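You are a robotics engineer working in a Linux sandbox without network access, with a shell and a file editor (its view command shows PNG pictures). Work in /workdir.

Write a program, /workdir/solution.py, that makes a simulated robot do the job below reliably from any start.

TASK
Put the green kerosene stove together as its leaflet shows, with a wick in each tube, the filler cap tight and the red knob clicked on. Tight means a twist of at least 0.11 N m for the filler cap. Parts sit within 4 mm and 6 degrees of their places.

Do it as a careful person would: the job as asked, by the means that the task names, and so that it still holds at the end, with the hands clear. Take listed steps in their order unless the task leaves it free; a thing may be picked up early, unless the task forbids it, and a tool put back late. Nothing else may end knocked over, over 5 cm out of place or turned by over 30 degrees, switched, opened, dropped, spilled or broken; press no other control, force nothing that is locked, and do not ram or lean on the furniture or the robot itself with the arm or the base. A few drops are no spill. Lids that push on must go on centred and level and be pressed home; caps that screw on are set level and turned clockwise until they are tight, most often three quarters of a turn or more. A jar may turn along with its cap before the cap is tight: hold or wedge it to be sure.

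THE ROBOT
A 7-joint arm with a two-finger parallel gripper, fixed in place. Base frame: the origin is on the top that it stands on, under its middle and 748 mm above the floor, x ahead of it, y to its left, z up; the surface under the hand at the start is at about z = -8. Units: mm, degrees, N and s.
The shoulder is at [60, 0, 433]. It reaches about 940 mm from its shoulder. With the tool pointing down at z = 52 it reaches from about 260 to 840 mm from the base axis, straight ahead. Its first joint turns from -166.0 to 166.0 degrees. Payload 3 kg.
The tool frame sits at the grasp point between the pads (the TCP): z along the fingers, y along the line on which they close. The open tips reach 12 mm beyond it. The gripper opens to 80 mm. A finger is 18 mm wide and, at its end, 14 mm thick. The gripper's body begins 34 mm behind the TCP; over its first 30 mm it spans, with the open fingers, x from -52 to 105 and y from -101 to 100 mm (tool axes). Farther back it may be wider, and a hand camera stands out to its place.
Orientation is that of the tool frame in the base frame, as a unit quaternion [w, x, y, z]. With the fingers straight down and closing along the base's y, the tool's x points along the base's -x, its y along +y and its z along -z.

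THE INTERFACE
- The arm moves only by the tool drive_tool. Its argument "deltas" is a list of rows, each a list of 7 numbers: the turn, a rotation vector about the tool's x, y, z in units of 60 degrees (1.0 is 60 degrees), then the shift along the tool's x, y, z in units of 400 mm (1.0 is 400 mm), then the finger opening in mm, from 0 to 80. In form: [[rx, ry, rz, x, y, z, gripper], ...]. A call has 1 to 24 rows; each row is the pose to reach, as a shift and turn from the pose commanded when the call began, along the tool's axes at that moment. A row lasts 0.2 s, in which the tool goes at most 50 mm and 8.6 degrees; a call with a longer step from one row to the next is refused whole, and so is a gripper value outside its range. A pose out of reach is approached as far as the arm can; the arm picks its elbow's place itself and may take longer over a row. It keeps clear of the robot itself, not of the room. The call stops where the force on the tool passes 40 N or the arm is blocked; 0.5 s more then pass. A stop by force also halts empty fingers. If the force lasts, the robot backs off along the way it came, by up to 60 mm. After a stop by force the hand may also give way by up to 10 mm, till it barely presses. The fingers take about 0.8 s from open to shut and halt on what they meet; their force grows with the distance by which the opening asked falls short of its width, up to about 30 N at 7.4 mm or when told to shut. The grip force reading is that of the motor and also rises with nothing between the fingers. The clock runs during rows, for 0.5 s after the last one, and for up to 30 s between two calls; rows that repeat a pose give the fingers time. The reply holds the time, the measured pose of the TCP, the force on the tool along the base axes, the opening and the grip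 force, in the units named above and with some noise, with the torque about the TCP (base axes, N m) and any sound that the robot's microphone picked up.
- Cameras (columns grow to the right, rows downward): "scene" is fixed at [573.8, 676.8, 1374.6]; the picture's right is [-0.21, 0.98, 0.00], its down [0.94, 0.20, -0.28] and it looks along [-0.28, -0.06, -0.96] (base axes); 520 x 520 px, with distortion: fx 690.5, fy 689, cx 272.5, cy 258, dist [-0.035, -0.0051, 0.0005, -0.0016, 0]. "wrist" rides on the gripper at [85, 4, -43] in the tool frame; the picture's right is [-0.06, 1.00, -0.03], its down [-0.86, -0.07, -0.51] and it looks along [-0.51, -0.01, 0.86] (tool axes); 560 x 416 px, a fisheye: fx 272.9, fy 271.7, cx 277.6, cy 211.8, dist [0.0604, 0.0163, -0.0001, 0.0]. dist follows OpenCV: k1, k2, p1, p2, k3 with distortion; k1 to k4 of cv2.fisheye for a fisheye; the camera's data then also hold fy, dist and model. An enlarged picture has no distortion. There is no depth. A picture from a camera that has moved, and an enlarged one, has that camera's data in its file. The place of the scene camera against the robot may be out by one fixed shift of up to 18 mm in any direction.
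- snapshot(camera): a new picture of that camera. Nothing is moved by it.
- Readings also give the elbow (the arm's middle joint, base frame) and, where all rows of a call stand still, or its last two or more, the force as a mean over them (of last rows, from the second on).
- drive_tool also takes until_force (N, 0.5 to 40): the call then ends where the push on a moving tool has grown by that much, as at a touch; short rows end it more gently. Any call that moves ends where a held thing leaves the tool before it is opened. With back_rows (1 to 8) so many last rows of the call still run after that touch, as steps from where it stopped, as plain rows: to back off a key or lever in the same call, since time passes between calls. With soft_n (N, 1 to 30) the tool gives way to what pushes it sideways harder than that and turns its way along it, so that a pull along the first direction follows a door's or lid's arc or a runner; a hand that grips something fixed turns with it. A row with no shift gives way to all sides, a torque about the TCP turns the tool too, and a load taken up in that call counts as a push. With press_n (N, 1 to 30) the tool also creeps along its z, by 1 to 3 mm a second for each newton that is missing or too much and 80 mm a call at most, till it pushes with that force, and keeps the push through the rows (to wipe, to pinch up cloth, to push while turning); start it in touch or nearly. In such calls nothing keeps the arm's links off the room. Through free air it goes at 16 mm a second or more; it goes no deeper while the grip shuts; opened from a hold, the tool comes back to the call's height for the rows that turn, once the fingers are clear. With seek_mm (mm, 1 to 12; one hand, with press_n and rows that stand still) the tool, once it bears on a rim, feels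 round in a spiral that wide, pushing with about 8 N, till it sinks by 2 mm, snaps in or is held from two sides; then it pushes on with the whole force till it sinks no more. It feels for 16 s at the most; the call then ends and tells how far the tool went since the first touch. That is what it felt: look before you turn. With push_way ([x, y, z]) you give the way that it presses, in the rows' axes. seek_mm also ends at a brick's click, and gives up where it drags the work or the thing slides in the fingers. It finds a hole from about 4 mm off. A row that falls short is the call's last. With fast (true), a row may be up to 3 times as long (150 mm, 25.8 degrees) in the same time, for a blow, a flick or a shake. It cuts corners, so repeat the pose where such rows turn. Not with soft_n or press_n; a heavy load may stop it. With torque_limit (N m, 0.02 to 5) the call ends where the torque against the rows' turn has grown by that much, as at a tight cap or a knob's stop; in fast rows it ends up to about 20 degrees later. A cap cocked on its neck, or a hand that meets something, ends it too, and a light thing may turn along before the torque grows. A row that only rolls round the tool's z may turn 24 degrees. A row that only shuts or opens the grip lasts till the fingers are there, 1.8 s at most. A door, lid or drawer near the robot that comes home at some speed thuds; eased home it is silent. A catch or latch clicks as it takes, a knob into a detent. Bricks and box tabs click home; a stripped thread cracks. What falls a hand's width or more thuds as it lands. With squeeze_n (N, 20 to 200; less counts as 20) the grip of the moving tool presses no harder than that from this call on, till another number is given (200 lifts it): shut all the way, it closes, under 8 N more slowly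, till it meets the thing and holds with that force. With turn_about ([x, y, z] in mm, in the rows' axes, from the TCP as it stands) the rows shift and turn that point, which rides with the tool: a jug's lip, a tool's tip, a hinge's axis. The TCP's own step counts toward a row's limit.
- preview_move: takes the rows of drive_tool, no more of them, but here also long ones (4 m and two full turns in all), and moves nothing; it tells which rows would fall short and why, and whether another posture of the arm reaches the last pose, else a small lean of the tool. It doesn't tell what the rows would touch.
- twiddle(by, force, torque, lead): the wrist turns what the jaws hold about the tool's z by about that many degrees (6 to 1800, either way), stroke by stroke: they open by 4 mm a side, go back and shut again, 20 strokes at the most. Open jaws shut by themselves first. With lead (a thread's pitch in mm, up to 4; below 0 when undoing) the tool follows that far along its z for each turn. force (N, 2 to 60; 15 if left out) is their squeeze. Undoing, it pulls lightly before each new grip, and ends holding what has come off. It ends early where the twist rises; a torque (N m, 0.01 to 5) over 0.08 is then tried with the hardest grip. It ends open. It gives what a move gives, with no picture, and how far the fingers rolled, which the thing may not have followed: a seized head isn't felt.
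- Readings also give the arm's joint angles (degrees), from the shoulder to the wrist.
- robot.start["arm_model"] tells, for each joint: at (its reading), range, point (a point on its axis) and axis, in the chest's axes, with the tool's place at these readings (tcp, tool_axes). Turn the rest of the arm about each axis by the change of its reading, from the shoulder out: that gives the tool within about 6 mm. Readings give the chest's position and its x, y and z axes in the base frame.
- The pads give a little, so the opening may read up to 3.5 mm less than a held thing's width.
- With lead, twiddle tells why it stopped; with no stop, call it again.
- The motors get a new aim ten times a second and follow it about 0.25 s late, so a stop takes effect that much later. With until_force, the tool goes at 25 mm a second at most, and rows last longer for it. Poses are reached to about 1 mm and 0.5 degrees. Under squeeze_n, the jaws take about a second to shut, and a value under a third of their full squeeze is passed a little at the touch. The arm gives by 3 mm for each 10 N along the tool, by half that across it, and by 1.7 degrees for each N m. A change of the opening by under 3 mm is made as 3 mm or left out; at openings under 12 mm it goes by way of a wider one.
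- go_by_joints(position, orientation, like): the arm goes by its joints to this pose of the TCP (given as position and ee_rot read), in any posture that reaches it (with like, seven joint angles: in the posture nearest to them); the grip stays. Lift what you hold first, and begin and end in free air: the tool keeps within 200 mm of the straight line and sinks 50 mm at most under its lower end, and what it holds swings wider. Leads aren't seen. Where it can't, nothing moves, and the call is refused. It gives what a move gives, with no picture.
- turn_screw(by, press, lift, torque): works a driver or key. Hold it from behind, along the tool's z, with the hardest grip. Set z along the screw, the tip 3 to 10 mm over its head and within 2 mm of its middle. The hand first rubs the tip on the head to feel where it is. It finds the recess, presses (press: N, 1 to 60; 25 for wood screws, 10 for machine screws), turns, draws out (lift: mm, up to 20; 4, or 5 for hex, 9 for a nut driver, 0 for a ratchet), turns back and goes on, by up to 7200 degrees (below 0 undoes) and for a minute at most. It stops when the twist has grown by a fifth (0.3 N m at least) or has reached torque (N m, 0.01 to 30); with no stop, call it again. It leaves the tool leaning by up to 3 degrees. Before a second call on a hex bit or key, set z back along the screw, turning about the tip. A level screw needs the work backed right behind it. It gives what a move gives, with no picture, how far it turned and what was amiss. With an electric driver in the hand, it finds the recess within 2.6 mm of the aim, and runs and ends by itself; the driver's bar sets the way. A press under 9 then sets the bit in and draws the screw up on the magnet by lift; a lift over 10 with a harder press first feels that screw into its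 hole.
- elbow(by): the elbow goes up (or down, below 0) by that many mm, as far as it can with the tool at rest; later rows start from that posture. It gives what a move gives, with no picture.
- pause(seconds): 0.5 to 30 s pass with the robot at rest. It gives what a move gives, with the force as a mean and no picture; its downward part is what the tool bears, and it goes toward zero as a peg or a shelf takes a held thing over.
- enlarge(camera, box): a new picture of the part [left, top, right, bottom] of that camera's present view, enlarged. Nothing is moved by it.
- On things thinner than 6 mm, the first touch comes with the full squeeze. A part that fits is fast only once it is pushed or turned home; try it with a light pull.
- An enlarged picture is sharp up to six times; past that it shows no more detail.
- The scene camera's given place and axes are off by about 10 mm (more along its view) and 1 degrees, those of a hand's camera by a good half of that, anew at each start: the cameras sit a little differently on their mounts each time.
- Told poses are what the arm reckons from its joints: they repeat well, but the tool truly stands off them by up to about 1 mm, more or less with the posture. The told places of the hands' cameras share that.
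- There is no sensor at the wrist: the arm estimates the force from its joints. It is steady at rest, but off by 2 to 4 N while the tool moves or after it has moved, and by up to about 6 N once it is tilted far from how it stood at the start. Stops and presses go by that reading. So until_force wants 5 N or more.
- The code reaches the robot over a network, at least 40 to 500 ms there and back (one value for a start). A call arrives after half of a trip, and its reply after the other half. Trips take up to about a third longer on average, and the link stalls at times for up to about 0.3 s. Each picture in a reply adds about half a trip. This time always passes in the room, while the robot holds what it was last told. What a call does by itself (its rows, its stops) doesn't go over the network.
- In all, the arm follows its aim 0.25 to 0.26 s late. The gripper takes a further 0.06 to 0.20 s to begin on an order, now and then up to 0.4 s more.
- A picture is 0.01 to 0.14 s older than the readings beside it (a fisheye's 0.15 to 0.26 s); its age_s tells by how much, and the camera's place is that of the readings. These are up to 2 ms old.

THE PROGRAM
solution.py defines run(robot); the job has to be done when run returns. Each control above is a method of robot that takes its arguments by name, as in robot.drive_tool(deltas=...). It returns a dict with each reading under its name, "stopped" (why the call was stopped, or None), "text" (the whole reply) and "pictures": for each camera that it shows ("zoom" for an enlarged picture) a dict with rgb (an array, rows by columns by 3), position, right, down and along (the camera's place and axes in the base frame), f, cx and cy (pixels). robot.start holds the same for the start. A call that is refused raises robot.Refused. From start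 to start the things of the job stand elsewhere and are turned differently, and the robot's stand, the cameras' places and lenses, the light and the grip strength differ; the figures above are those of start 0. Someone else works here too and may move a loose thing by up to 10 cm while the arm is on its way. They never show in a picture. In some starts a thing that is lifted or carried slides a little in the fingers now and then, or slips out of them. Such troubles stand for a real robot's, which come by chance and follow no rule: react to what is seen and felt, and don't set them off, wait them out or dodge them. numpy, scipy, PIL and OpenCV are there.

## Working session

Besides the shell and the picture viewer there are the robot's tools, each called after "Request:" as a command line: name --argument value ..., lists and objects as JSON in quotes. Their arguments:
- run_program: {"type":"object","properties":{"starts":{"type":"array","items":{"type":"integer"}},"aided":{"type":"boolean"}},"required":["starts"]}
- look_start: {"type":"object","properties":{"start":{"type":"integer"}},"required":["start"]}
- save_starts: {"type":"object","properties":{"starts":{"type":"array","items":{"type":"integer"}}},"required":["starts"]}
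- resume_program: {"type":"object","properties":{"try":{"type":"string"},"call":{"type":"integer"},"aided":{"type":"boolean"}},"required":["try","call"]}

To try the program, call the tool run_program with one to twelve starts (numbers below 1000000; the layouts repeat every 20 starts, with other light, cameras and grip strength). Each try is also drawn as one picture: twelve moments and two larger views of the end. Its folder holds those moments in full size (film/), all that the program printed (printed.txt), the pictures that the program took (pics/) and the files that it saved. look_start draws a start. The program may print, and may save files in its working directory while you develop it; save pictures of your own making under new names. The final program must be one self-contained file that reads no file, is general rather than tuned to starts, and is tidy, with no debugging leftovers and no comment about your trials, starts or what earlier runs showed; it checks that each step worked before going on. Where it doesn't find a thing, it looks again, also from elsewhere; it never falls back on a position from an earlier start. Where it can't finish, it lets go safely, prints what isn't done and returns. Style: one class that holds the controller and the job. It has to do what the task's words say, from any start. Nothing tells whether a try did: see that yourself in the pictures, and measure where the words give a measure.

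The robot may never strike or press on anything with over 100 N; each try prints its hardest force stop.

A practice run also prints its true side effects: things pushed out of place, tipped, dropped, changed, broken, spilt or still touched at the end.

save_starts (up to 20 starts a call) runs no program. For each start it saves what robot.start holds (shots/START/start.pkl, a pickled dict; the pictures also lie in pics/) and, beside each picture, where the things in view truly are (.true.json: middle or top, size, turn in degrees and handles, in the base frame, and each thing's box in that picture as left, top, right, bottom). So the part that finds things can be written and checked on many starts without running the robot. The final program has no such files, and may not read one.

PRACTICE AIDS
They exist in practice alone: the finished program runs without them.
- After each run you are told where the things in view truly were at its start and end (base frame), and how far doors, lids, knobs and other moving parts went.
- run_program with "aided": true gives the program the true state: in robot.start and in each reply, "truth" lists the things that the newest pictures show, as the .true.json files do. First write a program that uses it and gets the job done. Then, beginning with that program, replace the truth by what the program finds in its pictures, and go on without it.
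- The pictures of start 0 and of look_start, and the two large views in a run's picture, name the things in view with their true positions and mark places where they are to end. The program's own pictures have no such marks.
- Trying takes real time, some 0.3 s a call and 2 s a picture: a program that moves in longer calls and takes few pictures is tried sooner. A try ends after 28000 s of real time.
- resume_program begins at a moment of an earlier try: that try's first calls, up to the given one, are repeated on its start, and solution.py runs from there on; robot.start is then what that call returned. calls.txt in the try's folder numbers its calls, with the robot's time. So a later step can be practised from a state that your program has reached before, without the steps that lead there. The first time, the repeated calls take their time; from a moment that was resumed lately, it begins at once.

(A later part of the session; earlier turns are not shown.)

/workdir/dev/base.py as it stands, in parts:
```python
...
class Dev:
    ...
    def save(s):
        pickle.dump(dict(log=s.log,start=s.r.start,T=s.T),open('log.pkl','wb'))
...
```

View /workdir/v/a.png

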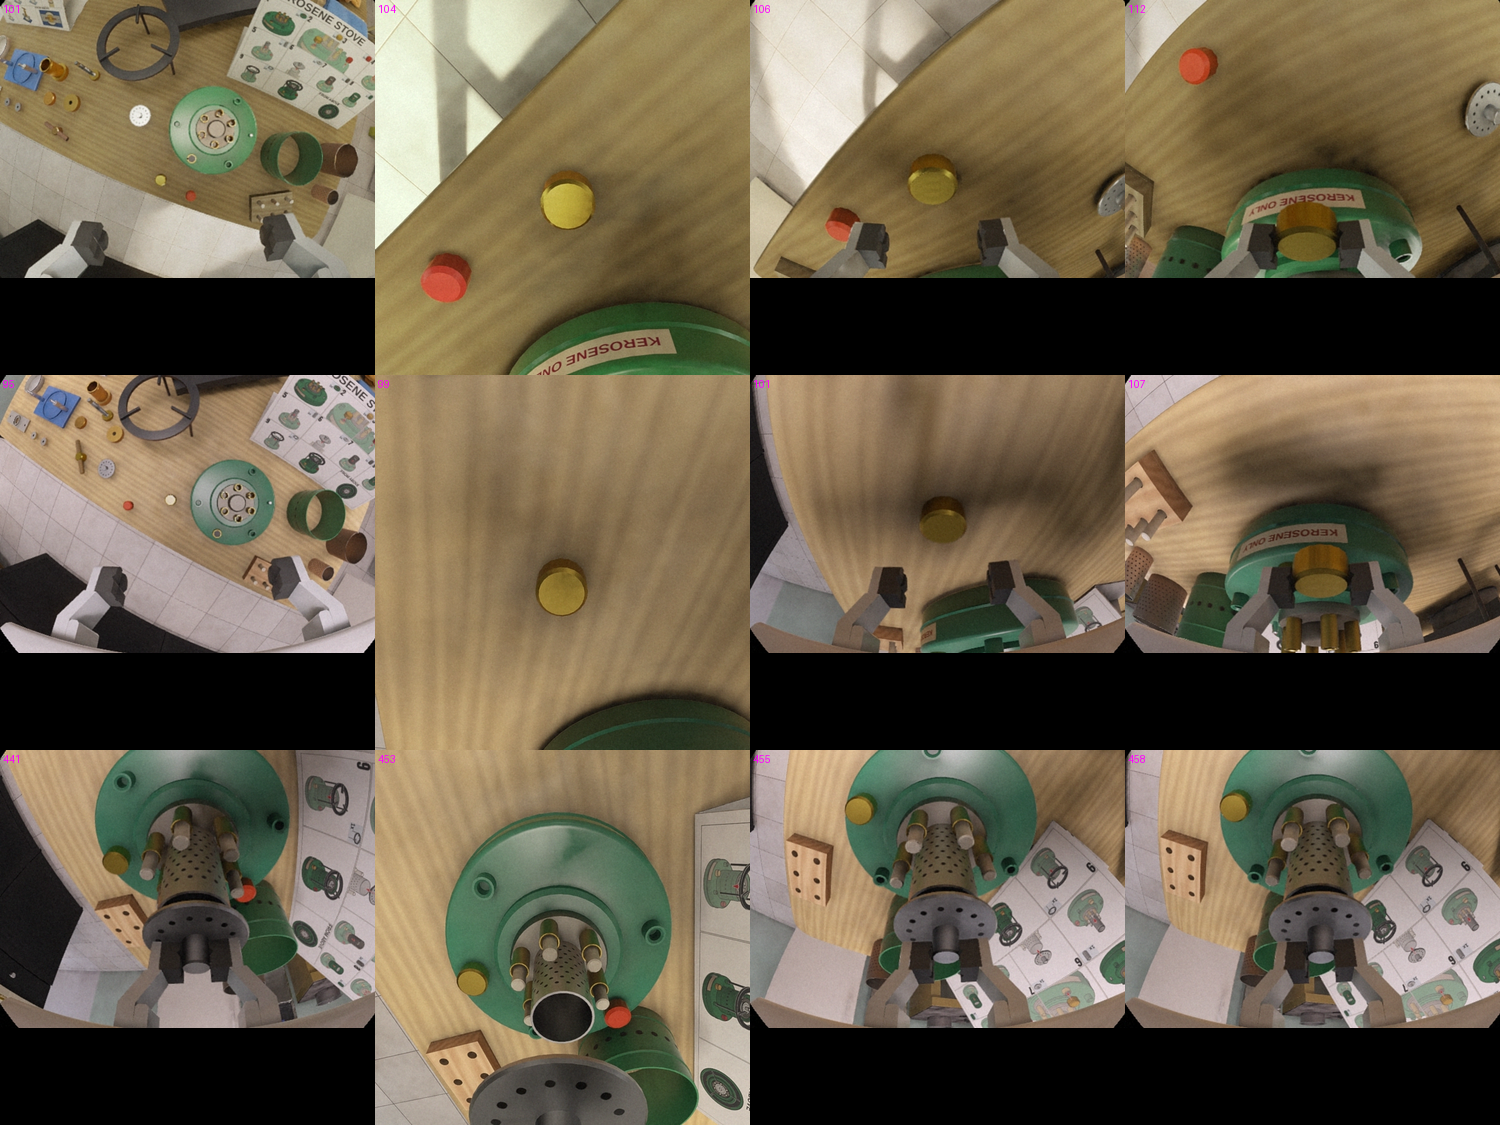

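Request:
run_program --starts '[224,225,226,227,228,229,230,231,232,233,234,235]'

```text
start 224: the program ran to its end; ended at 1076 s after 417 calls; force stops 0; side effects: none; picture: runs/042_start224/film.png
truly, at the start (base frame, mm): stove tank middle [118.0, 447.0, 48.0], turned 129.0 degrees; stove wick middle [222.0, 583.0, 24.0], turned 50.0 degrees; stove wick middle [195.0, 555.0, 24.0], turned 178.0 degrees; stove wick middle [195.0, 610.0, 24.0], turned -41.0 degrees; stove wick middle [167.0, 582.0, 24.0], turned -174.0 degrees; stove wick middle [167.0, 638.0, 24.0], turned -155.0 degrees; stove wick middle [139.0, 610.0, 24.0], turned -169.0 degrees; inner flame sleeve middle [37.0, 722.0, 33.0], turned 31.0 degrees; outer flame sleeve middle [-132.0, 699.0, 40.0], turned 107.0 degrees; flame spreader middle [421.0, 326.0, 7.0], turned 113.0 degrees; heat shield middle [288.0, 224.0, 47.0], turned 129.0 degrees; pot stand middle [-20.0, 600.0, 60.0], turned 160.0 degrees; filler cap middle [545.0, 226.0, 1.0], turned 22.0 degrees; wick knob middle [289.0, 477.0, 2.0], turned 35.0 degrees; wick holder middle [181.0, 596.0, 6.0], turned 135.0 degrees
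truly, at the end (base frame, mm): stove tank middle [118.0, 447.0, 48.0], turned 129.0 degrees; stove wick middle [98.0, 472.0, 97.0], turned 67.0 degrees; stove wick middle [150.0, 452.0, 97.0], turned 36.0 degrees; stove wick middle [87.0, 442.0, 97.0], turned -22.0 degrees; stove wick middle [138.0, 422.0, 97.0], turned -155.0 degrees; stove wick middle [106.0, 417.0, 97.0], turned 173.0 degrees; stove wick middle [130.0, 477.0, 97.0], turned 165.0 degrees; inner flame sleeve middle [118.0, 446.0, 111.0], turned 69.0 degrees; outer flame sleeve middle [118.0, 447.0, 107.0], turned 78.0 degrees; flame spreader middle [119.0, 446.0, 156.0], turned 152.0 degrees; heat shield middle [119.0, 447.0, 103.0], turned 152.0 degrees; pot stand middle [118.0, 447.0, 116.0], turned 129.0 degrees; filler cap middle [181.0, 497.0, 60.0], turned 95.0 degrees; wick knob middle [43.0, 476.0, 64.0], turned -6.0 degrees; wick holder middle [181.0, 596.0, 6.0], turned 135.0 degrees; stove leaflet middle [-169.0, 401.0, 122.0], turned 131.0 degrees
The stove is put together.

start 225: the program ran to its end; ended at 1249 s after 488 calls; force stops 0; side effects: none; picture: runs/042_start225/film.png
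truly, at the start (base frame, mm): stove tank middle [92.0, 468.0, 50.0], turned 154.0 degrees; stove wick middle [96.0, 676.0, 26.0], turned -81.0 degrees; stove wick middle [61.0, 656.0, 26.0], turned -17.0 degrees; stove wick middle [75.0, 711.0, 26.0], turned 3.0 degrees; stove wick middle [41.0, 690.0, 26.0], turned -139.0 degrees; stove wick middle [54.0, 745.0, 26.0], turned 178.0 degrees; stove wick middle [20.0, 724.0, 26.0], turned 11.0 degrees; inner flame sleeve middle [-19.0, 780.0, 36.0], turned -157.0 degrees; outer flame sleeve middle [-226.0, 702.0, 43.0], turned 148.0 degrees; flame spreader middle [337.0, 397.0, 8.0], turned 179.0 degrees; heat shield middle [271.0, 251.0, 50.0], turned -136.0 degrees; pot stand middle [-65.0, 612.0, 63.0], turned 133.0 degrees; filler cap middle [397.0, 459.0, 3.0], turned 103.0 degrees; wick knob middle [475.0, 383.0, 4.0], turned -121.0 degrees; barrel lid middle [454.0, 285.0, 4.0], turned 157.0 degrees; plunger middle [447.0, 207.0, 57.0], turned 152.0 degrees
truly, at the end (base frame, mm): stove tank middle [92.0, 468.0, 50.0], turned 153.0 degrees; stove wick middle [63.0, 483.0, 101.0], turned -97.0 degrees; stove wick middle [121.0, 454.0, 101.0], turned -24.0 degrees; stove wick middle [65.0, 451.0, 101.0], turned -44.0 degrees; stove wick middle [120.0, 486.0, 101.0], turned 154.0 degrees; stove wick middle [94.0, 436.0, 101.0], turned 152.0 degrees; inner flame sleeve middle [93.0, 468.0, 115.0], turned -134.0 degrees; outer flame sleeve middle [92.0, 467.0, 111.0], turned -158.0 degrees; flame spreader middle [93.0, 468.0, 160.0], turned -148.0 degrees; heat shield middle [92.0, 469.0, 107.0], turned -102.0 degrees; pot stand middle [93.0, 468.0, 120.0], turned 154.0 degrees; filler cap middle [129.0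, 541.0, 63.0], turned 160.0 degrees; wick knob middle [10.0, 463.0, 67.0], turned -68.0 degrees; stove leaflet middle [-177.0, 420.0, 121.0], turned 138.0 degrees; wick holder middle [58.0, 700.0, 7.0], turned 121.0 degrees
The stove is put together.

start 226: the program ran to its end; ended at 1224 s after 518 calls; force stops 0; side effects: none; picture: runs/042_start226/film.png
truly, at the start (base frame, mm): stove tank middle [154.0, 450.0, 52.0], turned 135.0 degrees; stove wick middle [172.0, 644.0, 27.0], turned -31.0 degrees; stove wick middle [143.0, 615.0, 27.0], turned 43.0 degrees; stove wick middle [143.0, 674.0, 27.0], turned 9.0 degrees; stove wick middle [114.0, 644.0, 27.0], turned -47.0 degrees; stove wick middle [114.0, 703.0, 27.0], turned -101.0 degrees; stove wick middle [84.0, 674.0, 27.0], turned -3.0 degrees; inner flame sleeve middle [4.0, 795.0, 36.0], turned 170.0 degrees; outer flame sleeve middle [-162.0, 646.0, 44.0], turned -146.0 degrees; flame spreader middle [535.0, 341.0, 8.0], turned -60.0 degrees; heat shield middle [-7.0, 595.0, 51.0], turned 154.0 degrees; pot stand middle [355.0, 216.0, 65.0], turned 122.0 degrees; filler cap middle [226.0, 604.0, 2.0], turned -129.0 degrees; wick knob middle [396.0, 471.0, 3.0], turned 51.0 degrees; wick holder middle [128.0, 659.0, 7.0], turned 135.0 degrees; stove leaflet middle [-137.0, 399.0, 123.0], turned 139.0 degrees
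truly, at the end (base frame, mm): stove tank middle [154.0, 450.0, 52.0], turned 135.0 degrees; stove wick middle [144.0, 417.0, 104.0], turned -6.0 degrees; stove wick middle [178.0, 426.0, 104.0], turned 38.0 degrees; stove wick middle [186.0, 459.0, 104.0], turned -112.0 degrees; stove wick middle [121.0, 441.0, 104.0], turned -166.0 degrees; inner flame sleeve middle [154.0, 449.0, 119.0], turned 155.0 degrees; outer flame sleeve middle [155.0, 450.0, 115.0], turned -137.0 degrees; flame spreader middle [154.0, 449.0, 166.0], turned -14.0 degrees; heat shield middle [153.0, 449.0, 110.0], turned 139.0 degrees; pot stand middle [154.0, 449.0, 124.0], turned 135.0 degrees; filler cap middle [214.0, 510.0, 65.0], turned -56.0 degrees; wick knob middle [71.0, 472.0, 69.0], turned 106.0 degrees; stove leaflet middle [-137.0, 399.0, 123.0], turned 139.0 degrees; wick holder middle [128.0, 659.0, 7.0], turned 135.0 degrees
outer sleeve: it isn't where it was
The stove is put together.

start 227: the program ran to its end; ended at 1218 s after 526 calls; force stops 0; side effects: none; picture: runs/042_start227/film.png
truly, at the start (base frame, mm): stove tank middle [185.0, 501.0, 49.0], turned 127.0 degrees; stove wick middle [169.0, 717.0, 24.0], turned 52.0 degrees; stove wick middle [138.0, 687.0, 24.0], turned -175.0 degrees; stove wick middle [140.0, 747.0, 24.0], turned -146.0 degrees; stove wick middle [109.0, 718.0, 24.0], turned -24.0 degrees; stove wick middle [111.0, 778.0, 24.0], turned -19.0 degrees; stove wick middle [80.0, 749.0, 24.0], turned 53.0 degrees; inner flame sleeve middle [28.0, 811.0, 33.0], turned -162.0 degrees; outer flame sleeve middle [-96.0, 751.0, 41.0], turned 40.0 degrees; flame spreader middle [376.0, 299.0, 4.0], turned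 35.0 degrees; heat shield middle [-21.0, 617.0, 49.0], turned 120.0 degrees; pot stand middle [227.0, 257.0, 63.0], turned 140.0 degrees; filler cap middle [361.0, 365.0, -2.0], turned 128.0 degrees; wick knob middle [504.0, 425.0, -1.0], turned 71.0 degrees; barrel lid middle [451.0, 254.0, 0.0], turned 171.0 degrees; press barrel middle [477.0, 123.0, 40.0], turned 179.0 degrees
truly, at the end (base frame, mm): stove tank middle [185.0, 501.0, 49.0], turned 127.0 degrees; stove wick middle [171.0, 469.0, 103.0], turned 171.0 degrees; stove wick middle [151.0, 497.0, 103.0], turned -149.0 degrees; stove wick middle [206.0, 474.0, 103.0], turned -57.0 degrees; stove wick middle [220.0, 506.0, 103.0], turned 50.0 degrees; inner flame sleeve middle [186.0, 502.0, 119.0], turned 95.0 degrees; outer flame sleeve middle [186.0, 501.0, 114.0], turned 22.0 degrees; flame spreader middle [186.0, 502.0, 167.0], turned -18.0 degrees; heat shield middle [186.0, 502.0, 109.0], turned 58.0 degrees; pot stand middle [185.0, 502.0, 124.0], turned 127.0 degrees; filler cap middle [255.0, 554.0, 63.0], turned 93.0 degrees; wick knob middle [104.0, 536.0, 67.0], turned 129.0 degrees; wick holder middle [125.0, 733.0, 3.0], turned 134.0 degrees
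outer sleeve: it isn't where it was
The stove is put together.

start 228: the program ran to its end; ended at 1179 s after 458 calls; force stops 0; side effects: none; picture: runs/042_start228/film.png
truly, at the start (base frame, mm): stove tank middle [439.0, 327.0, 49.0], turned 76.0 degrees; stove wick middle [587.0, 504.0, 24.0], turned 134.0 degrees; stove wick middle [546.0, 498.0, 24.0], turned -169.0 degrees; stove wick middle [580.0, 546.0, 24.0], turned 18.0 degrees; stove wick middle [539.0, 539.0, 24.0], turned -99.0 degrees; stove wick middle [574.0, 587.0, 24.0], turned 122.0 degrees; stove wick middle [532.0, 580.0, 24.0], turned 164.0 degrees; inner flame sleeve middle [508.0, 700.0, 34.0], turned 131.0 degrees; outer flame sleeve middle [352.0, 695.0, 41.0], turned -1.0 degrees; flame spreader middle [585.0, -40.0, 5.0], turned 154.0 degrees; heat shield middle [370.0, 558.0, 49.0], turned 87.0 degrees; pot stand middle [380.0, 26.0, 63.0], turned -169.0 degrees; filler cap middle [613.0, 305.0, -1.0], turned 155.0 degrees; wick knob middle [523.0, 114.0, 0.0], turned 137.0 degrees; plunger middle [416.0, -147.0, 58.0], turned 151.0 degrees; barrel lid middle [526.0, -105.0, 0.0], turned 90.0 degrees
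truly, at the end (base frame, mm): stove tank middle [439.0, 327.0, 49.0], turned 76.0 degrees; stove wick middle [414.0, 351.0, 102.0], turned 137.0 degrees; stove wick middle [406.0, 318.0, 102.0], turned 24.0 degrees; stove wick middle [431.0, 294.0, 102.0], turned -122.0 degrees; stove wick middle [464.0, 303.0, 102.0], turned 170.0 degrees; inner flame sleeve middle [440.0, 327.0, 117.0], turned 27.0 degrees; outer flame sleeve middle [440.0, 327.0, 113.0], turned -8.0 degrees; flame spreader middle [440.0, 327.0, 165.0], turned -159.0 degrees; heat shield middle [440.0, 328.0, 108.0], turned 85.0 degrees; pot stand middle [440.0, 327.0, 122.0], turned -164.0 degrees; filler cap middle [522.0, 306.0, 63.0], turned 94.0 degrees; wick knob middle [415.0, 410.0, 67.0], turned 43.0 degrees; stove leaflet middle [175.0, 475.0, 118.0], turned 92.0 degrees; wick holder middle [560.0, 542.0, 4.0], turned 99.0 degrees
The stove is put together.

start 229: the program ran to its end; ended at 1235 s after 446 calls; force stops 0; side effects: none; picture: runs/042_start229/film.png
truly, at the start (base frame, mm): stove tank middle [248.0, 479.0, 46.0], turned 150.0 degrees; stove wick middle [244.0, 711.0, 23.0], turned -91.0 degrees; stove wick middle [213.0, 688.0, 23.0], turned -2.0 degrees; stove wick middle [221.0, 742.0, 23.0], turned -149.0 degrees; stove wick middle [190.0, 719.0, 23.0], turned -68.0 degrees; stove wick middle [197.0, 773.0, 23.0], turned -77.0 degrees; stove wick middle [166.0, 749.0, 23.0], turned -145.0 degrees; inner flame sleeve middle [69.0, 773.0, 32.0], turned 159.0 degrees; outer flame sleeve middle [-76.0, 690.0, 39.0], turned 154.0 degrees; flame spreader middle [419.0, 529.0, 5.0], turned -144.0 degrees; heat shield middle [99.0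, 596.0, 46.0], turned 138.0 degrees; pot stand middle [368.0, 252.0, 58.0], turned 147.0 degrees; filler cap middle [618.0, 318.0, 0.0], turned 119.0 degrees; wick knob middle [519.0, 317.0, 1.0], turned -163.0 degrees; plunger middle [508.0, 169.0, 60.0], turned -178.0 degrees; barrel lid middle [559.0, 238.0, 2.0], turned 91.0 degrees
truly, at the end (base frame, mm): stove tank middle [248.0, 479.0, 46.0], turned 150.0 degrees; stove wick middle [248.0, 447.0, 95.0], turned -42.0 degrees; stove wick middle [220.0, 463.0, 95.0], turned -149.0 degrees; stove wick middle [276.0, 463.0, 95.0], turned -98.0 degrees; stove wick middle [248.0, 511.0, 95.0], turned 43.0 degrees; stove wick middle [276.0, 495.0, 95.0], turned 136.0 degrees; inner flame sleeve middle [248.0, 479.0, 109.0], turned -171.0 degrees; outer flame sleeve middle [248.0, 480.0, 105.0], turned 154.0 degrees; flame spreader middle [249.0, 479.0, 153.0], turned -164.0 degrees; heat shield middle [247.0, 478.0, 101.0], turned 129.0 degrees; pot stand middle [248.0, 479.0, 114.0], turned 150.0 degrees; filler cap middle [287.0, 548.0, 58.0], turned -4.0 degrees; stove leaflet middle [-12.0, 398.0, 118.0], turned 135.0 degrees; wick holder middle [205.0, 730.0, 4.0], turned 127.0 degrees
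The stove is put together.

start 230: the program ran to its end; ended at 1426 s after 488 calls; force stops 0; side effects: none; picture: runs/042_start230/film.png
truly, at the start (base frame, mm): stove tank middle [415.0, 298.0, 49.0], turned 99.0 degrees; stove wick middle [562.0, 485.0, 25.0], turned -165.0 degrees; stove wick middle [524.0, 477.0, 25.0], turned -122.0 degrees; stove wick middle [554.0, 523.0, 25.0], turned 91.0 degrees; stove wick middle [516.0, 515.0, 25.0], turned 4.0 degrees; stove wick middle [547.0, 561.0, 25.0], turned -168.0 degrees; stove wick middle [509.0, 553.0, 25.0], turned -88.0 degrees; inner flame sleeve middle [501.0, 633.0, 34.0], turned 25.0 degrees; outer flame sleeve middle [303.0, 662.0, 41.0], turned 31.0 degrees; flame spreader middle [536.0, -49.0, 8.0], turned -42.0 degrees; heat shield middle [335.0, 24.0, 48.0], turned 9.0 degrees; pot stand middle [364.0, 508.0, 61.0], turned 94.0 degrees; filler cap middle [556.0, 129.0, 2.0], turned 19.0 degrees; wick knob middle [558.0, 177.0, 3.0], turned -103.0 degrees; stove leaflet middle [122.0, 418.0, 125.0], turned 94.0 degrees; folded t-shirt middle [-153.0, 583.0, 36.0], turned -86.0 degrees
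truly, at the end (base frame, mm): stove tank middle [415.0, 299.0, 49.0], turned 100.0 degrees; stove wick middle [420.0, 268.0, 98.0], turned -142.0 degrees; stove wick middle [385.0, 311.0, 98.0], turned 21.0 degrees; stove wick middle [445.0, 288.0, 98.0], turned -76.0 degrees; stove wick middle [390.0, 279.0, 98.0], turned 141.0 degrees; stove wick middle [440.0, 320.0, 98.0], turned -159.0 degrees; inner flame sleeve middle [415.0, 299.0, 112.0], turned -46.0 degrees; outer flame sleeve middle [414.0, 299.0, 108.0], turned 68.0 degrees; flame spreader middle [415.0, 299.0, 156.0], turned 1.0 degrees; heat shield middle [415.0, 299.0, 104.0], turned -1.0 degrees; pot stand middle [414.0, 299.0, 117.0], turned 100.0 degrees; filler cap middle [493.0, 313.0, 61.0], turned 12.0 degrees; wick knob middle [363.0, 361.0, 65.0], turned -92.0 degrees; stove leaflet middle [122.0, 418.0, 125.0], turned 94.0 degrees; wick holder middle [535.0, 519.0, 7.0], turned 101.0 degrees
spreader: it isn't where it was
The stove is put together.

start 231: the program ran to its end; ended at 1279 s after 450 calls; force stops 0; side effects: none; picture: runs/042_start231/film.png
truly, at the start (base frame, mm): stove tank middle [268.0, 467.0, 50.0], turned 144.0 degrees; stove wick middle [212.0, 673.0, 26.0], turned 98.0 degrees; stove wick middle [173.0, 672.0, 26.0], turned 8.0 degrees; stove wick middle [211.0, 713.0, 26.0], turned -173.0 degrees; stove wick middle [172.0, 712.0, 26.0], turned 19.0 degrees; stove wick middle [210.0, 753.0, 26.0], turned 101.0 degrees; stove wick middle [170.0, 752.0, 26.0], turned -99.0 degrees; inner flame sleeve middle [39.0, 798.0, 35.0], turned 5.0 degrees; outer flame sleeve middle [121.0, 555.0, 42.0], turned -145.0 degrees; flame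 spreader middle [310.0, 649.0, 8.0], turned 138.0 degrees; heat shield middle [-75.0, 683.0, 49.0], turned 149.0 degrees; pot stand middle [492.0, 320.0, 63.0], turned -41.0 degrees; filler cap middle [441.0, 522.0, 2.0], turned -31.0 degrees; wick knob middle [383.0, 552.0, 3.0], turned 48.0 degrees; stove leaflet middle [-5.0, 364.0, 123.0], turned 135.0 degrees
truly, at the end (base frame, mm): stove tank middle [268.0, 467.0, 50.0], turned 144.0 degrees; stove wick middle [298.0, 481.0, 100.0], turned -68.0 degrees; stove wick middle [264.0, 435.0, 100.0], turned 172.0 degrees; stove wick middle [238.0, 454.0, 100.0], turned 4.0 degrees; stove wick middle [294.0, 448.0, 100.0], turned 45.0 degrees; stove wick middle [241.0, 487.0, 100.0], turned -115.0 degrees; inner flame sleeve middle [268.0, 467.0, 115.0], turned -85.0 degrees; outer flame sleeve middle [267.0, 467.0, 111.0], turned -156.0 degrees; flame spreader middle [269.0, 467.0, 160.0], turned 12.0 degrees; heat shield middle [268.0, 468.0, 106.0], turned -162.0 degrees; pot stand middle [268.0, 468.0, 120.0], turned 24.0 degrees; filler cap middle [315.0, 533.0, 63.0], turned -129.0 degrees; wick knob middle [185.0, 475.0, 66.0], turned 3.0 degrees; stove leaflet middle [-5.0, 364.0, 123.0], turned 135.0 degrees; wick holder middle [191.0, 713.0, 7.0], turned 91.0 degrees
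The stove is put together.

start 232: the program ran to its end; ended at 1157 s after 435 calls; force stops 0; side effects: none; picture: runs/042_start232/film.png
truly, at the start (base frame, mm): stove tank middle [405.0, 304.0, 55.0], turned 70.0 degrees; stove wick middle [496.0, 474.0, 30.0], turned 61.0 degrees; stove wick middle [455.0, 483.0, 30.0], turned -8.0 degrees; stove wick middle [505.0, 515.0, 30.0], turned -162.0 degrees; stove wick middle [465.0, 524.0, 30.0], turned 86.0 degrees; stove wick middle [515.0, 556.0, 30.0], turned 7.0 degrees; stove wick middle [474.0, 565.0, 30.0], turned 66.0 degrees; inner flame sleeve middle [501.0, 635.0, 39.0], turned 89.0 degrees; outer flame sleeve middle [334.0, 497.0, 47.0], turned 59.0 degrees; flame spreader middle [596.0, -12.0, 11.0], turned 10.0 degrees; heat shield middle [336.0, 684.0, 54.0], turned 106.0 degrees; pot stand middle [385.0, 73.0, 68.0], turned -109.0 degrees; filler cap middle [577.0, 315.0, 5.0], turned -74.0 degrees; wick knob middle [560.0, 218.0, 6.0], turned -57.0 degrees; barrel lid middle [458.0, -62.0, 6.0], turned 69.0 degrees; plunger middle [352.0, -82.0, 62.0], turned 84.0 degrees
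truly, at the end (base frame, mm): stove tank middle [405.0, 304.0, 55.0], turned 70.0 degrees; stove wick middle [371.0, 298.0, 108.0], turned 40.0 degrees; stove wick middle [440.0, 310.0, 108.0], turned 42.0 degrees; stove wick middle [394.0, 272.0, 108.0], turned -13.0 degrees; stove wick middle [428.0, 277.0, 108.0], turned 36.0 degrees; inner flame sleeve middle [406.0, 304.0, 123.0], turned 70.0 degrees; outer flame sleeve middle [404.0, 304.0, 118.0], turned 42.0 degrees; flame spreader middle [406.0, 304.0, 170.0], turned 61.0 degrees; heat shield middle [406.0, 303.0, 114.0], turned 76.0 degrees; pot stand middle [405.0, 304.0, 128.0], turned -50.0 degrees; filler cap middle [486.0, 274.0, 68.0], turned -62.0 degrees; stove leaflet middle [134.0, 446.0, 124.0], turned 92.0 degrees; wick holder middle [485.0, 519.0, 10.0], turned 77.0 degrees
The stove is put together.

start 233: the program ran to its end; ended at 1205 s after 496 calls; force stops 0; side effects: none; picture: runs/042_start233/film.png
truly, at the start (base frame, mm): stove tank middle [451.0, 460.0, 53.0], turned 138.0 degrees; stove wick middle [408.0, 675.0, 28.0], turned -165.0 degrees; stove wick middle [380.0, 644.0, 28.0], turned 138.0 degrees; stove wick middle [376.0, 704.0, 28.0], turned -53.0 degrees; stove wick middle [348.0, 672.0, 28.0], turned -21.0 degrees; stove wick middle [345.0, 732.0, 28.0], turned -28.0 degrees; stove wick middle [316.0, 700.0, 28.0], turned -100.0 degrees; inner flame sleeve middle [302.0, 780.0, 37.0], turned 57.0 degrees; outer flame sleeve middle [96.0, 698.0, 45.0], turned 6.0 degrees; flame spreader middle [706.0, 289.0, 8.0], turned -43.0 degrees; heat shield middle [234.0, 555.0, 52.0], turned 102.0 degrees; pot stand middle [553.0, 177.0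, 66.0], turned 120.0 degrees; filler cap middle [530.0, 582.0, 2.0], turned -33.0 degrees; wick knob middle [584.0, 371.0, 3.0], turned -155.0 degrees; stove leaflet middle [153.0, 343.0, 123.0], turned 128.0 degrees; plunger middle [609.0, 32.0, 57.0], turned 180.0 degrees
truly, at the end (base frame, mm): stove tank middle [452.0, 461.0, 53.0], turned 138.0 degrees; stove wick middle [445.0, 427.0, 106.0], turned 86.0 degrees; stove wick middle [478.0, 437.0, 106.0], turned -107.0 degrees; stove wick middle [419.0, 450.0, 106.0], turned -32.0 degrees; stove wick middle [485.0, 471.0, 106.0], turned -132.0 degrees; inner flame sleeve middle [452.0, 460.0, 122.0], turned 44.0 degrees; outer flame sleeve middle [452.0, 461.0, 118.0], turned -32.0 degrees; flame spreader middle [452.0, 460.0, 170.0], turned -125.0 degrees; heat shield middle [453.0, 461.0, 113.0], turned 80.0 degrees; pot stand middle [453.0, 461.0, 127.0], turned 138.0 degrees; filler cap middle [510.0, 525.0, 66.0], turned 153.0 degrees; wick knob middle [366.0, 479.0, 70.0], turned -136.0 degrees; stove leaflet middle [153.0, 343.0, 123.0], turned 128.0 degrees; wick holder middle [362.0, 688.0, 7.0], turned 138.0 degrees
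The stove is put together.

start 234: the program ran to its end; ended at 1332 s after 479 calls; force stops 0; side effects: none; picture: runs/042_start234/film.png
truly, at the start (base frame, mm): stove tank middle [453.0, -123.0, 60.0], turned 70.0 degrees; stove wick middle [669.0, -14.0, 34.0], turned 99.0 degrees; stove wick middle [638.0, 16.0, 34.0], turned 87.0 degrees; stove wick middle [700.0, 17.0, 34.0], turned -6.0 degrees; stove wick middle [669.0, 47.0, 34.0], turned 118.0 degrees; stove wick middle [731.0, 48.0, 34.0], turned 46.0 degrees; stove wick middle [700.0, 78.0, 34.0], turned -47.0 degrees; inner flame sleeve middle [833.0, 134.0, 44.0], turned -53.0 degrees; outer flame sleeve middle [730.0, 191.0, 52.0], turned -71.0 degrees; flame spreader middle [381.0, -406.0, 14.0], turned 61.0 degrees; heat shield middle [576.0, 100.0, 59.0], turned -114.0 degrees; pot stand middle [244.0, -252.0, 74.0], turned 55.0 degrees; filler cap middle [291.0, -83.0, 8.0], turned 53.0 degrees; wick knob middle [436.0, -311.0, 9.0], turned -137.0 degrees; wick holder middle [684.0, 32.0, 13.0], turned 45.0 degrees; stove leaflet middle [409.0, 236.0, 123.0], turned 57.0 degrees
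truly, at the end (base frame, mm): stove tank middle [453.0, -123.0, 60.0], turned 70.0 degrees; stove wick middle [441.0, -156.0, 115.0], turned 47.0 degrees; stove wick middle [430.0, -95.0, 115.0], turned -107.0 degrees; stove wick middle [476.0, -151.0, 115.0], turned 138.0 degrees; stove wick middle [418.0, -129.0, 115.0], turned -34.0 degrees; inner flame sleeve middle [453.0, -123.0, 131.0], turned -13.0 degrees; outer flame sleeve middle [454.0, -123.0, 126.0], turned -47.0 degrees; flame spreader middle [453.0, -122.0, 180.0], turned 90.0 degrees; heat shield middle [452.0, -123.0, 122.0], turned -140.0 degrees; pot stand middle [453.0, -123.0, 136.0], turned 69.0 degrees; filler cap middle [537.0, -154.0, 74.0], turned 30.0 degrees
The stove is put together.

start 235: the program ran to its end; ended at 1043 s after 459 calls; force stops 0; side effects: none; picture: runs/042_start235/film.png
truly, at the start (base frame, mm): stove tank middle [142.0, 481.0, 50.0], turned 122.0 degrees; stove wick middle [96.0, 753.0, 24.0], turned 82.0 degrees; stove wick middle [85.0, 712.0, 24.0], turned 8.0 degrees; stove wick middle [55.0, 764.0, 24.0], turned 123.0 degrees; stove wick middle [43.0, 723.0, 24.0], turned -45.0 degrees; stove wick middle [14.0, 776.0, 24.0], turned -41.0 degrees; stove wick middle [2.0, 735.0, 24.0], turned 154.0 degrees; inner flame sleeve middle [-119.0, 772.0, 34.0], turned 30.0 degrees; outer flame sleeve middle [-182.0, 682.0, 42.0], turned 151.0 degrees; flame spreader middle [310.0, 376.0, 5.0], turned 173.0 degrees; heat shield middle [-28.0, 614.0, 49.0], turned 121.0 degrees; pot stand middle [242.0, 226.0, 64.0], turned 40.0 degrees; filler cap middle [316.0, 559.0, -1.0], turned 143.0 degrees; wick knob middle [255.0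, 629.0, 0.0], turned -128.0 degrees; plunger middle [404.0, 207.0, 51.0], turned 161.0 degrees; barrel lid middle [499.0, 258.0, 0.0], turned 138.0 degrees
truly, at the end (base frame, mm): stove tank middle [142.0, 481.0, 50.0], turned 122.0 degrees; stove wick middle [125.0, 450.0, 104.0], turned -30.0 degrees; stove wick middle [177.0, 482.0, 104.0], turned -153.0 degrees; stove wick middle [160.0, 451.0, 104.0], turned -109.0 degrees; stove wick middle [158.0, 512.0, 104.0], turned 95.0 degrees; inner flame sleeve middle [142.0, 481.0, 120.0], turned 52.0 degrees; outer flame sleeve middle [142.0, 482.0, 115.0], turned 116.0 degrees; flame spreader middle [142.0, 480.0, 168.0], turned 101.0 degrees; heat shield middle [141.0, 482.0, 111.0], turned 78.0 degrees; pot stand middle [142.0, 480.0, 125.0], turned 122.0 degrees; filler cap middle [216.0, 527.0, 64.0], turned -171.0 degrees; wick knob middle [64.0, 523.0, 68.0], turned 164.0 degrees; stove leaflet middle [-164.0, 411.0, 117.0], turned 139.0 degrees
The stove is put together.
```

```bash
cd /workdir; cmp solution.py runs/042_start235/solution.py && cmp solution.py runs/041_start212/solution.py && echo same; grep -n "truth\|open(\|pickle\|robot.start" solution.py; grep -n "#" solution.py | cut -c1-130; python -c "
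from PIL import Image,ImageDraw
import glob
W=Image.new('RGB',(1520,1140))
for i,d in enumerate(sorted(glob.glob('runs/042*'))):
    im=Image.open(sorted(glob.glob(d+'/film/*.png'))[-1]).convert('RGB'); im=im.crop(im.getbbox()).resize((380,380)); ImageDraw.Draw(im).text((3,3),d[-3:],fill=(255,0,255)); W.paste(im,(i%4*380,i//4*380))
W.save('v/a.png')"
```

```text
same
33:# The stove at its nominal size; each part's origin is the middle of its foot.
72:# The leaflet's steps: each part and its seat in the tank's frame.
76:# How far over its seat a part is still clear of everything, and from how far over it the seat guides it.
90:# ---------------------------------------------------------------- geometry
154:# ---------------------------------------------------------------- the arm and the hand
307:# ---------------------------------------------------------------- pictures
379:# ---------------------------------------------------------------- outlines
539:# ---------------------------------------------------------------- searching
684:# ---------------------------------------------------------------- parts that have fallen
768:# ---------------------------------------------------------------- the camera's mount
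807:# ---------------------------------------------------------------- the controller and the job
833:    # ------------------------------------------------------------ moving
998:    # ------------------------------------------------------------ looking
1220:    # ------------------------------------------------------------ picking up
1375:    # ------------------------------------------------------------ putting on
1537:    # ------------------------------------------------------------ the job
```

View /workdir/v/a.png

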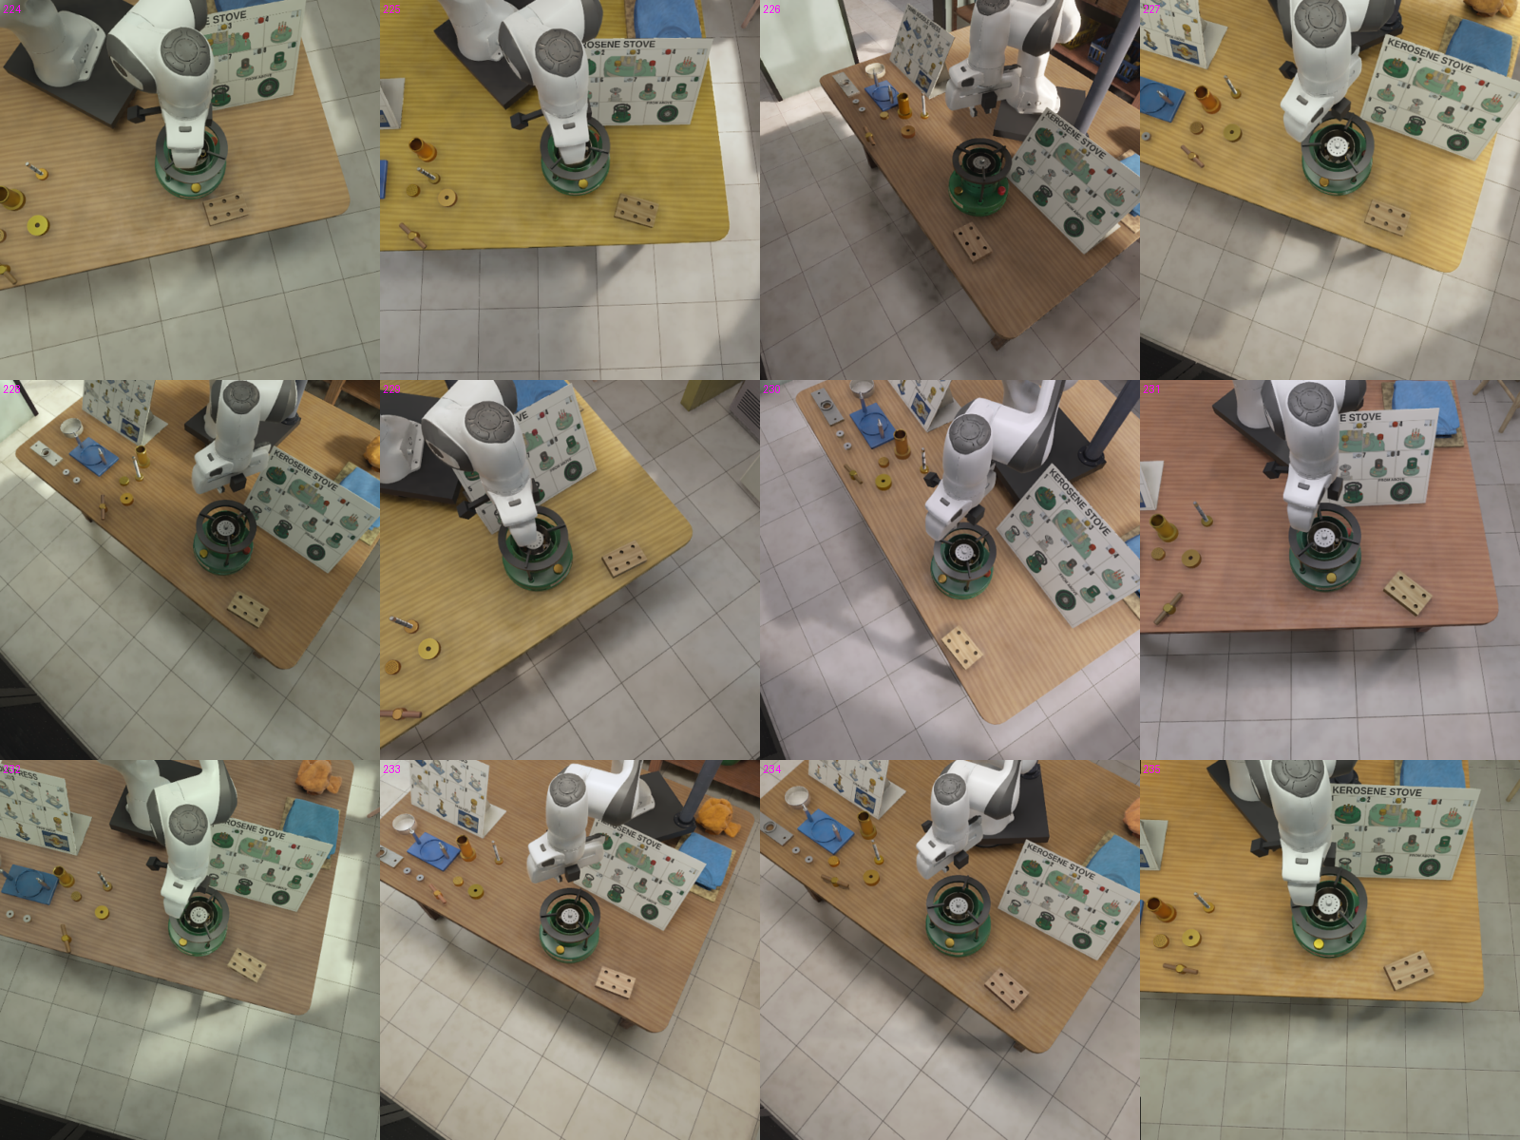

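```bash
cd /workdir; for d in runs/041* runs/042*; do cmp -s solution.py $d/solution.py || echo "differs: $d"; done; cat runs/041*/printed.txt runs/042*/printed.txt | sort | uniq -c; echo; cat runs/039*/printed.txt | sort | uniq -c
```

```text
     24 The stove is put together.
      2 filler cap: the tank isn't seen where it was
      2 outer sleeve: it isn't where it was
      1 spreader: it did not go down into its seat
      1 spreader: it isn't where it was
      1 spreader: it slipped out of the fingers

      1 Stopped: the outer sleeve could not be put on. Not done: outer sleeve, heat shield, pot stand
     11 The stove is put together.
      1 While letting go: it slipped out of the fingers
      2 While letting go: the hand was stopped on its way
      1 filler cap: it isn't where it was
      1 heat shield: it does not sit on its seat
      2 heat shield: the hand met something on its way down
      1 inner sleeve: it slipped out of the fingers
      1 outer sleeve: it slipped out of the fingers
      1 outer sleeve: the tank isn't seen where it was
      4 outer sleeve: the tank was not found
      1 pot stand: it slipped out of the fingers
      1 red knob: it isn't where it was
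      1 spreader: it slipped out of the fingers
      2 wick: the hand met something on its way down
```

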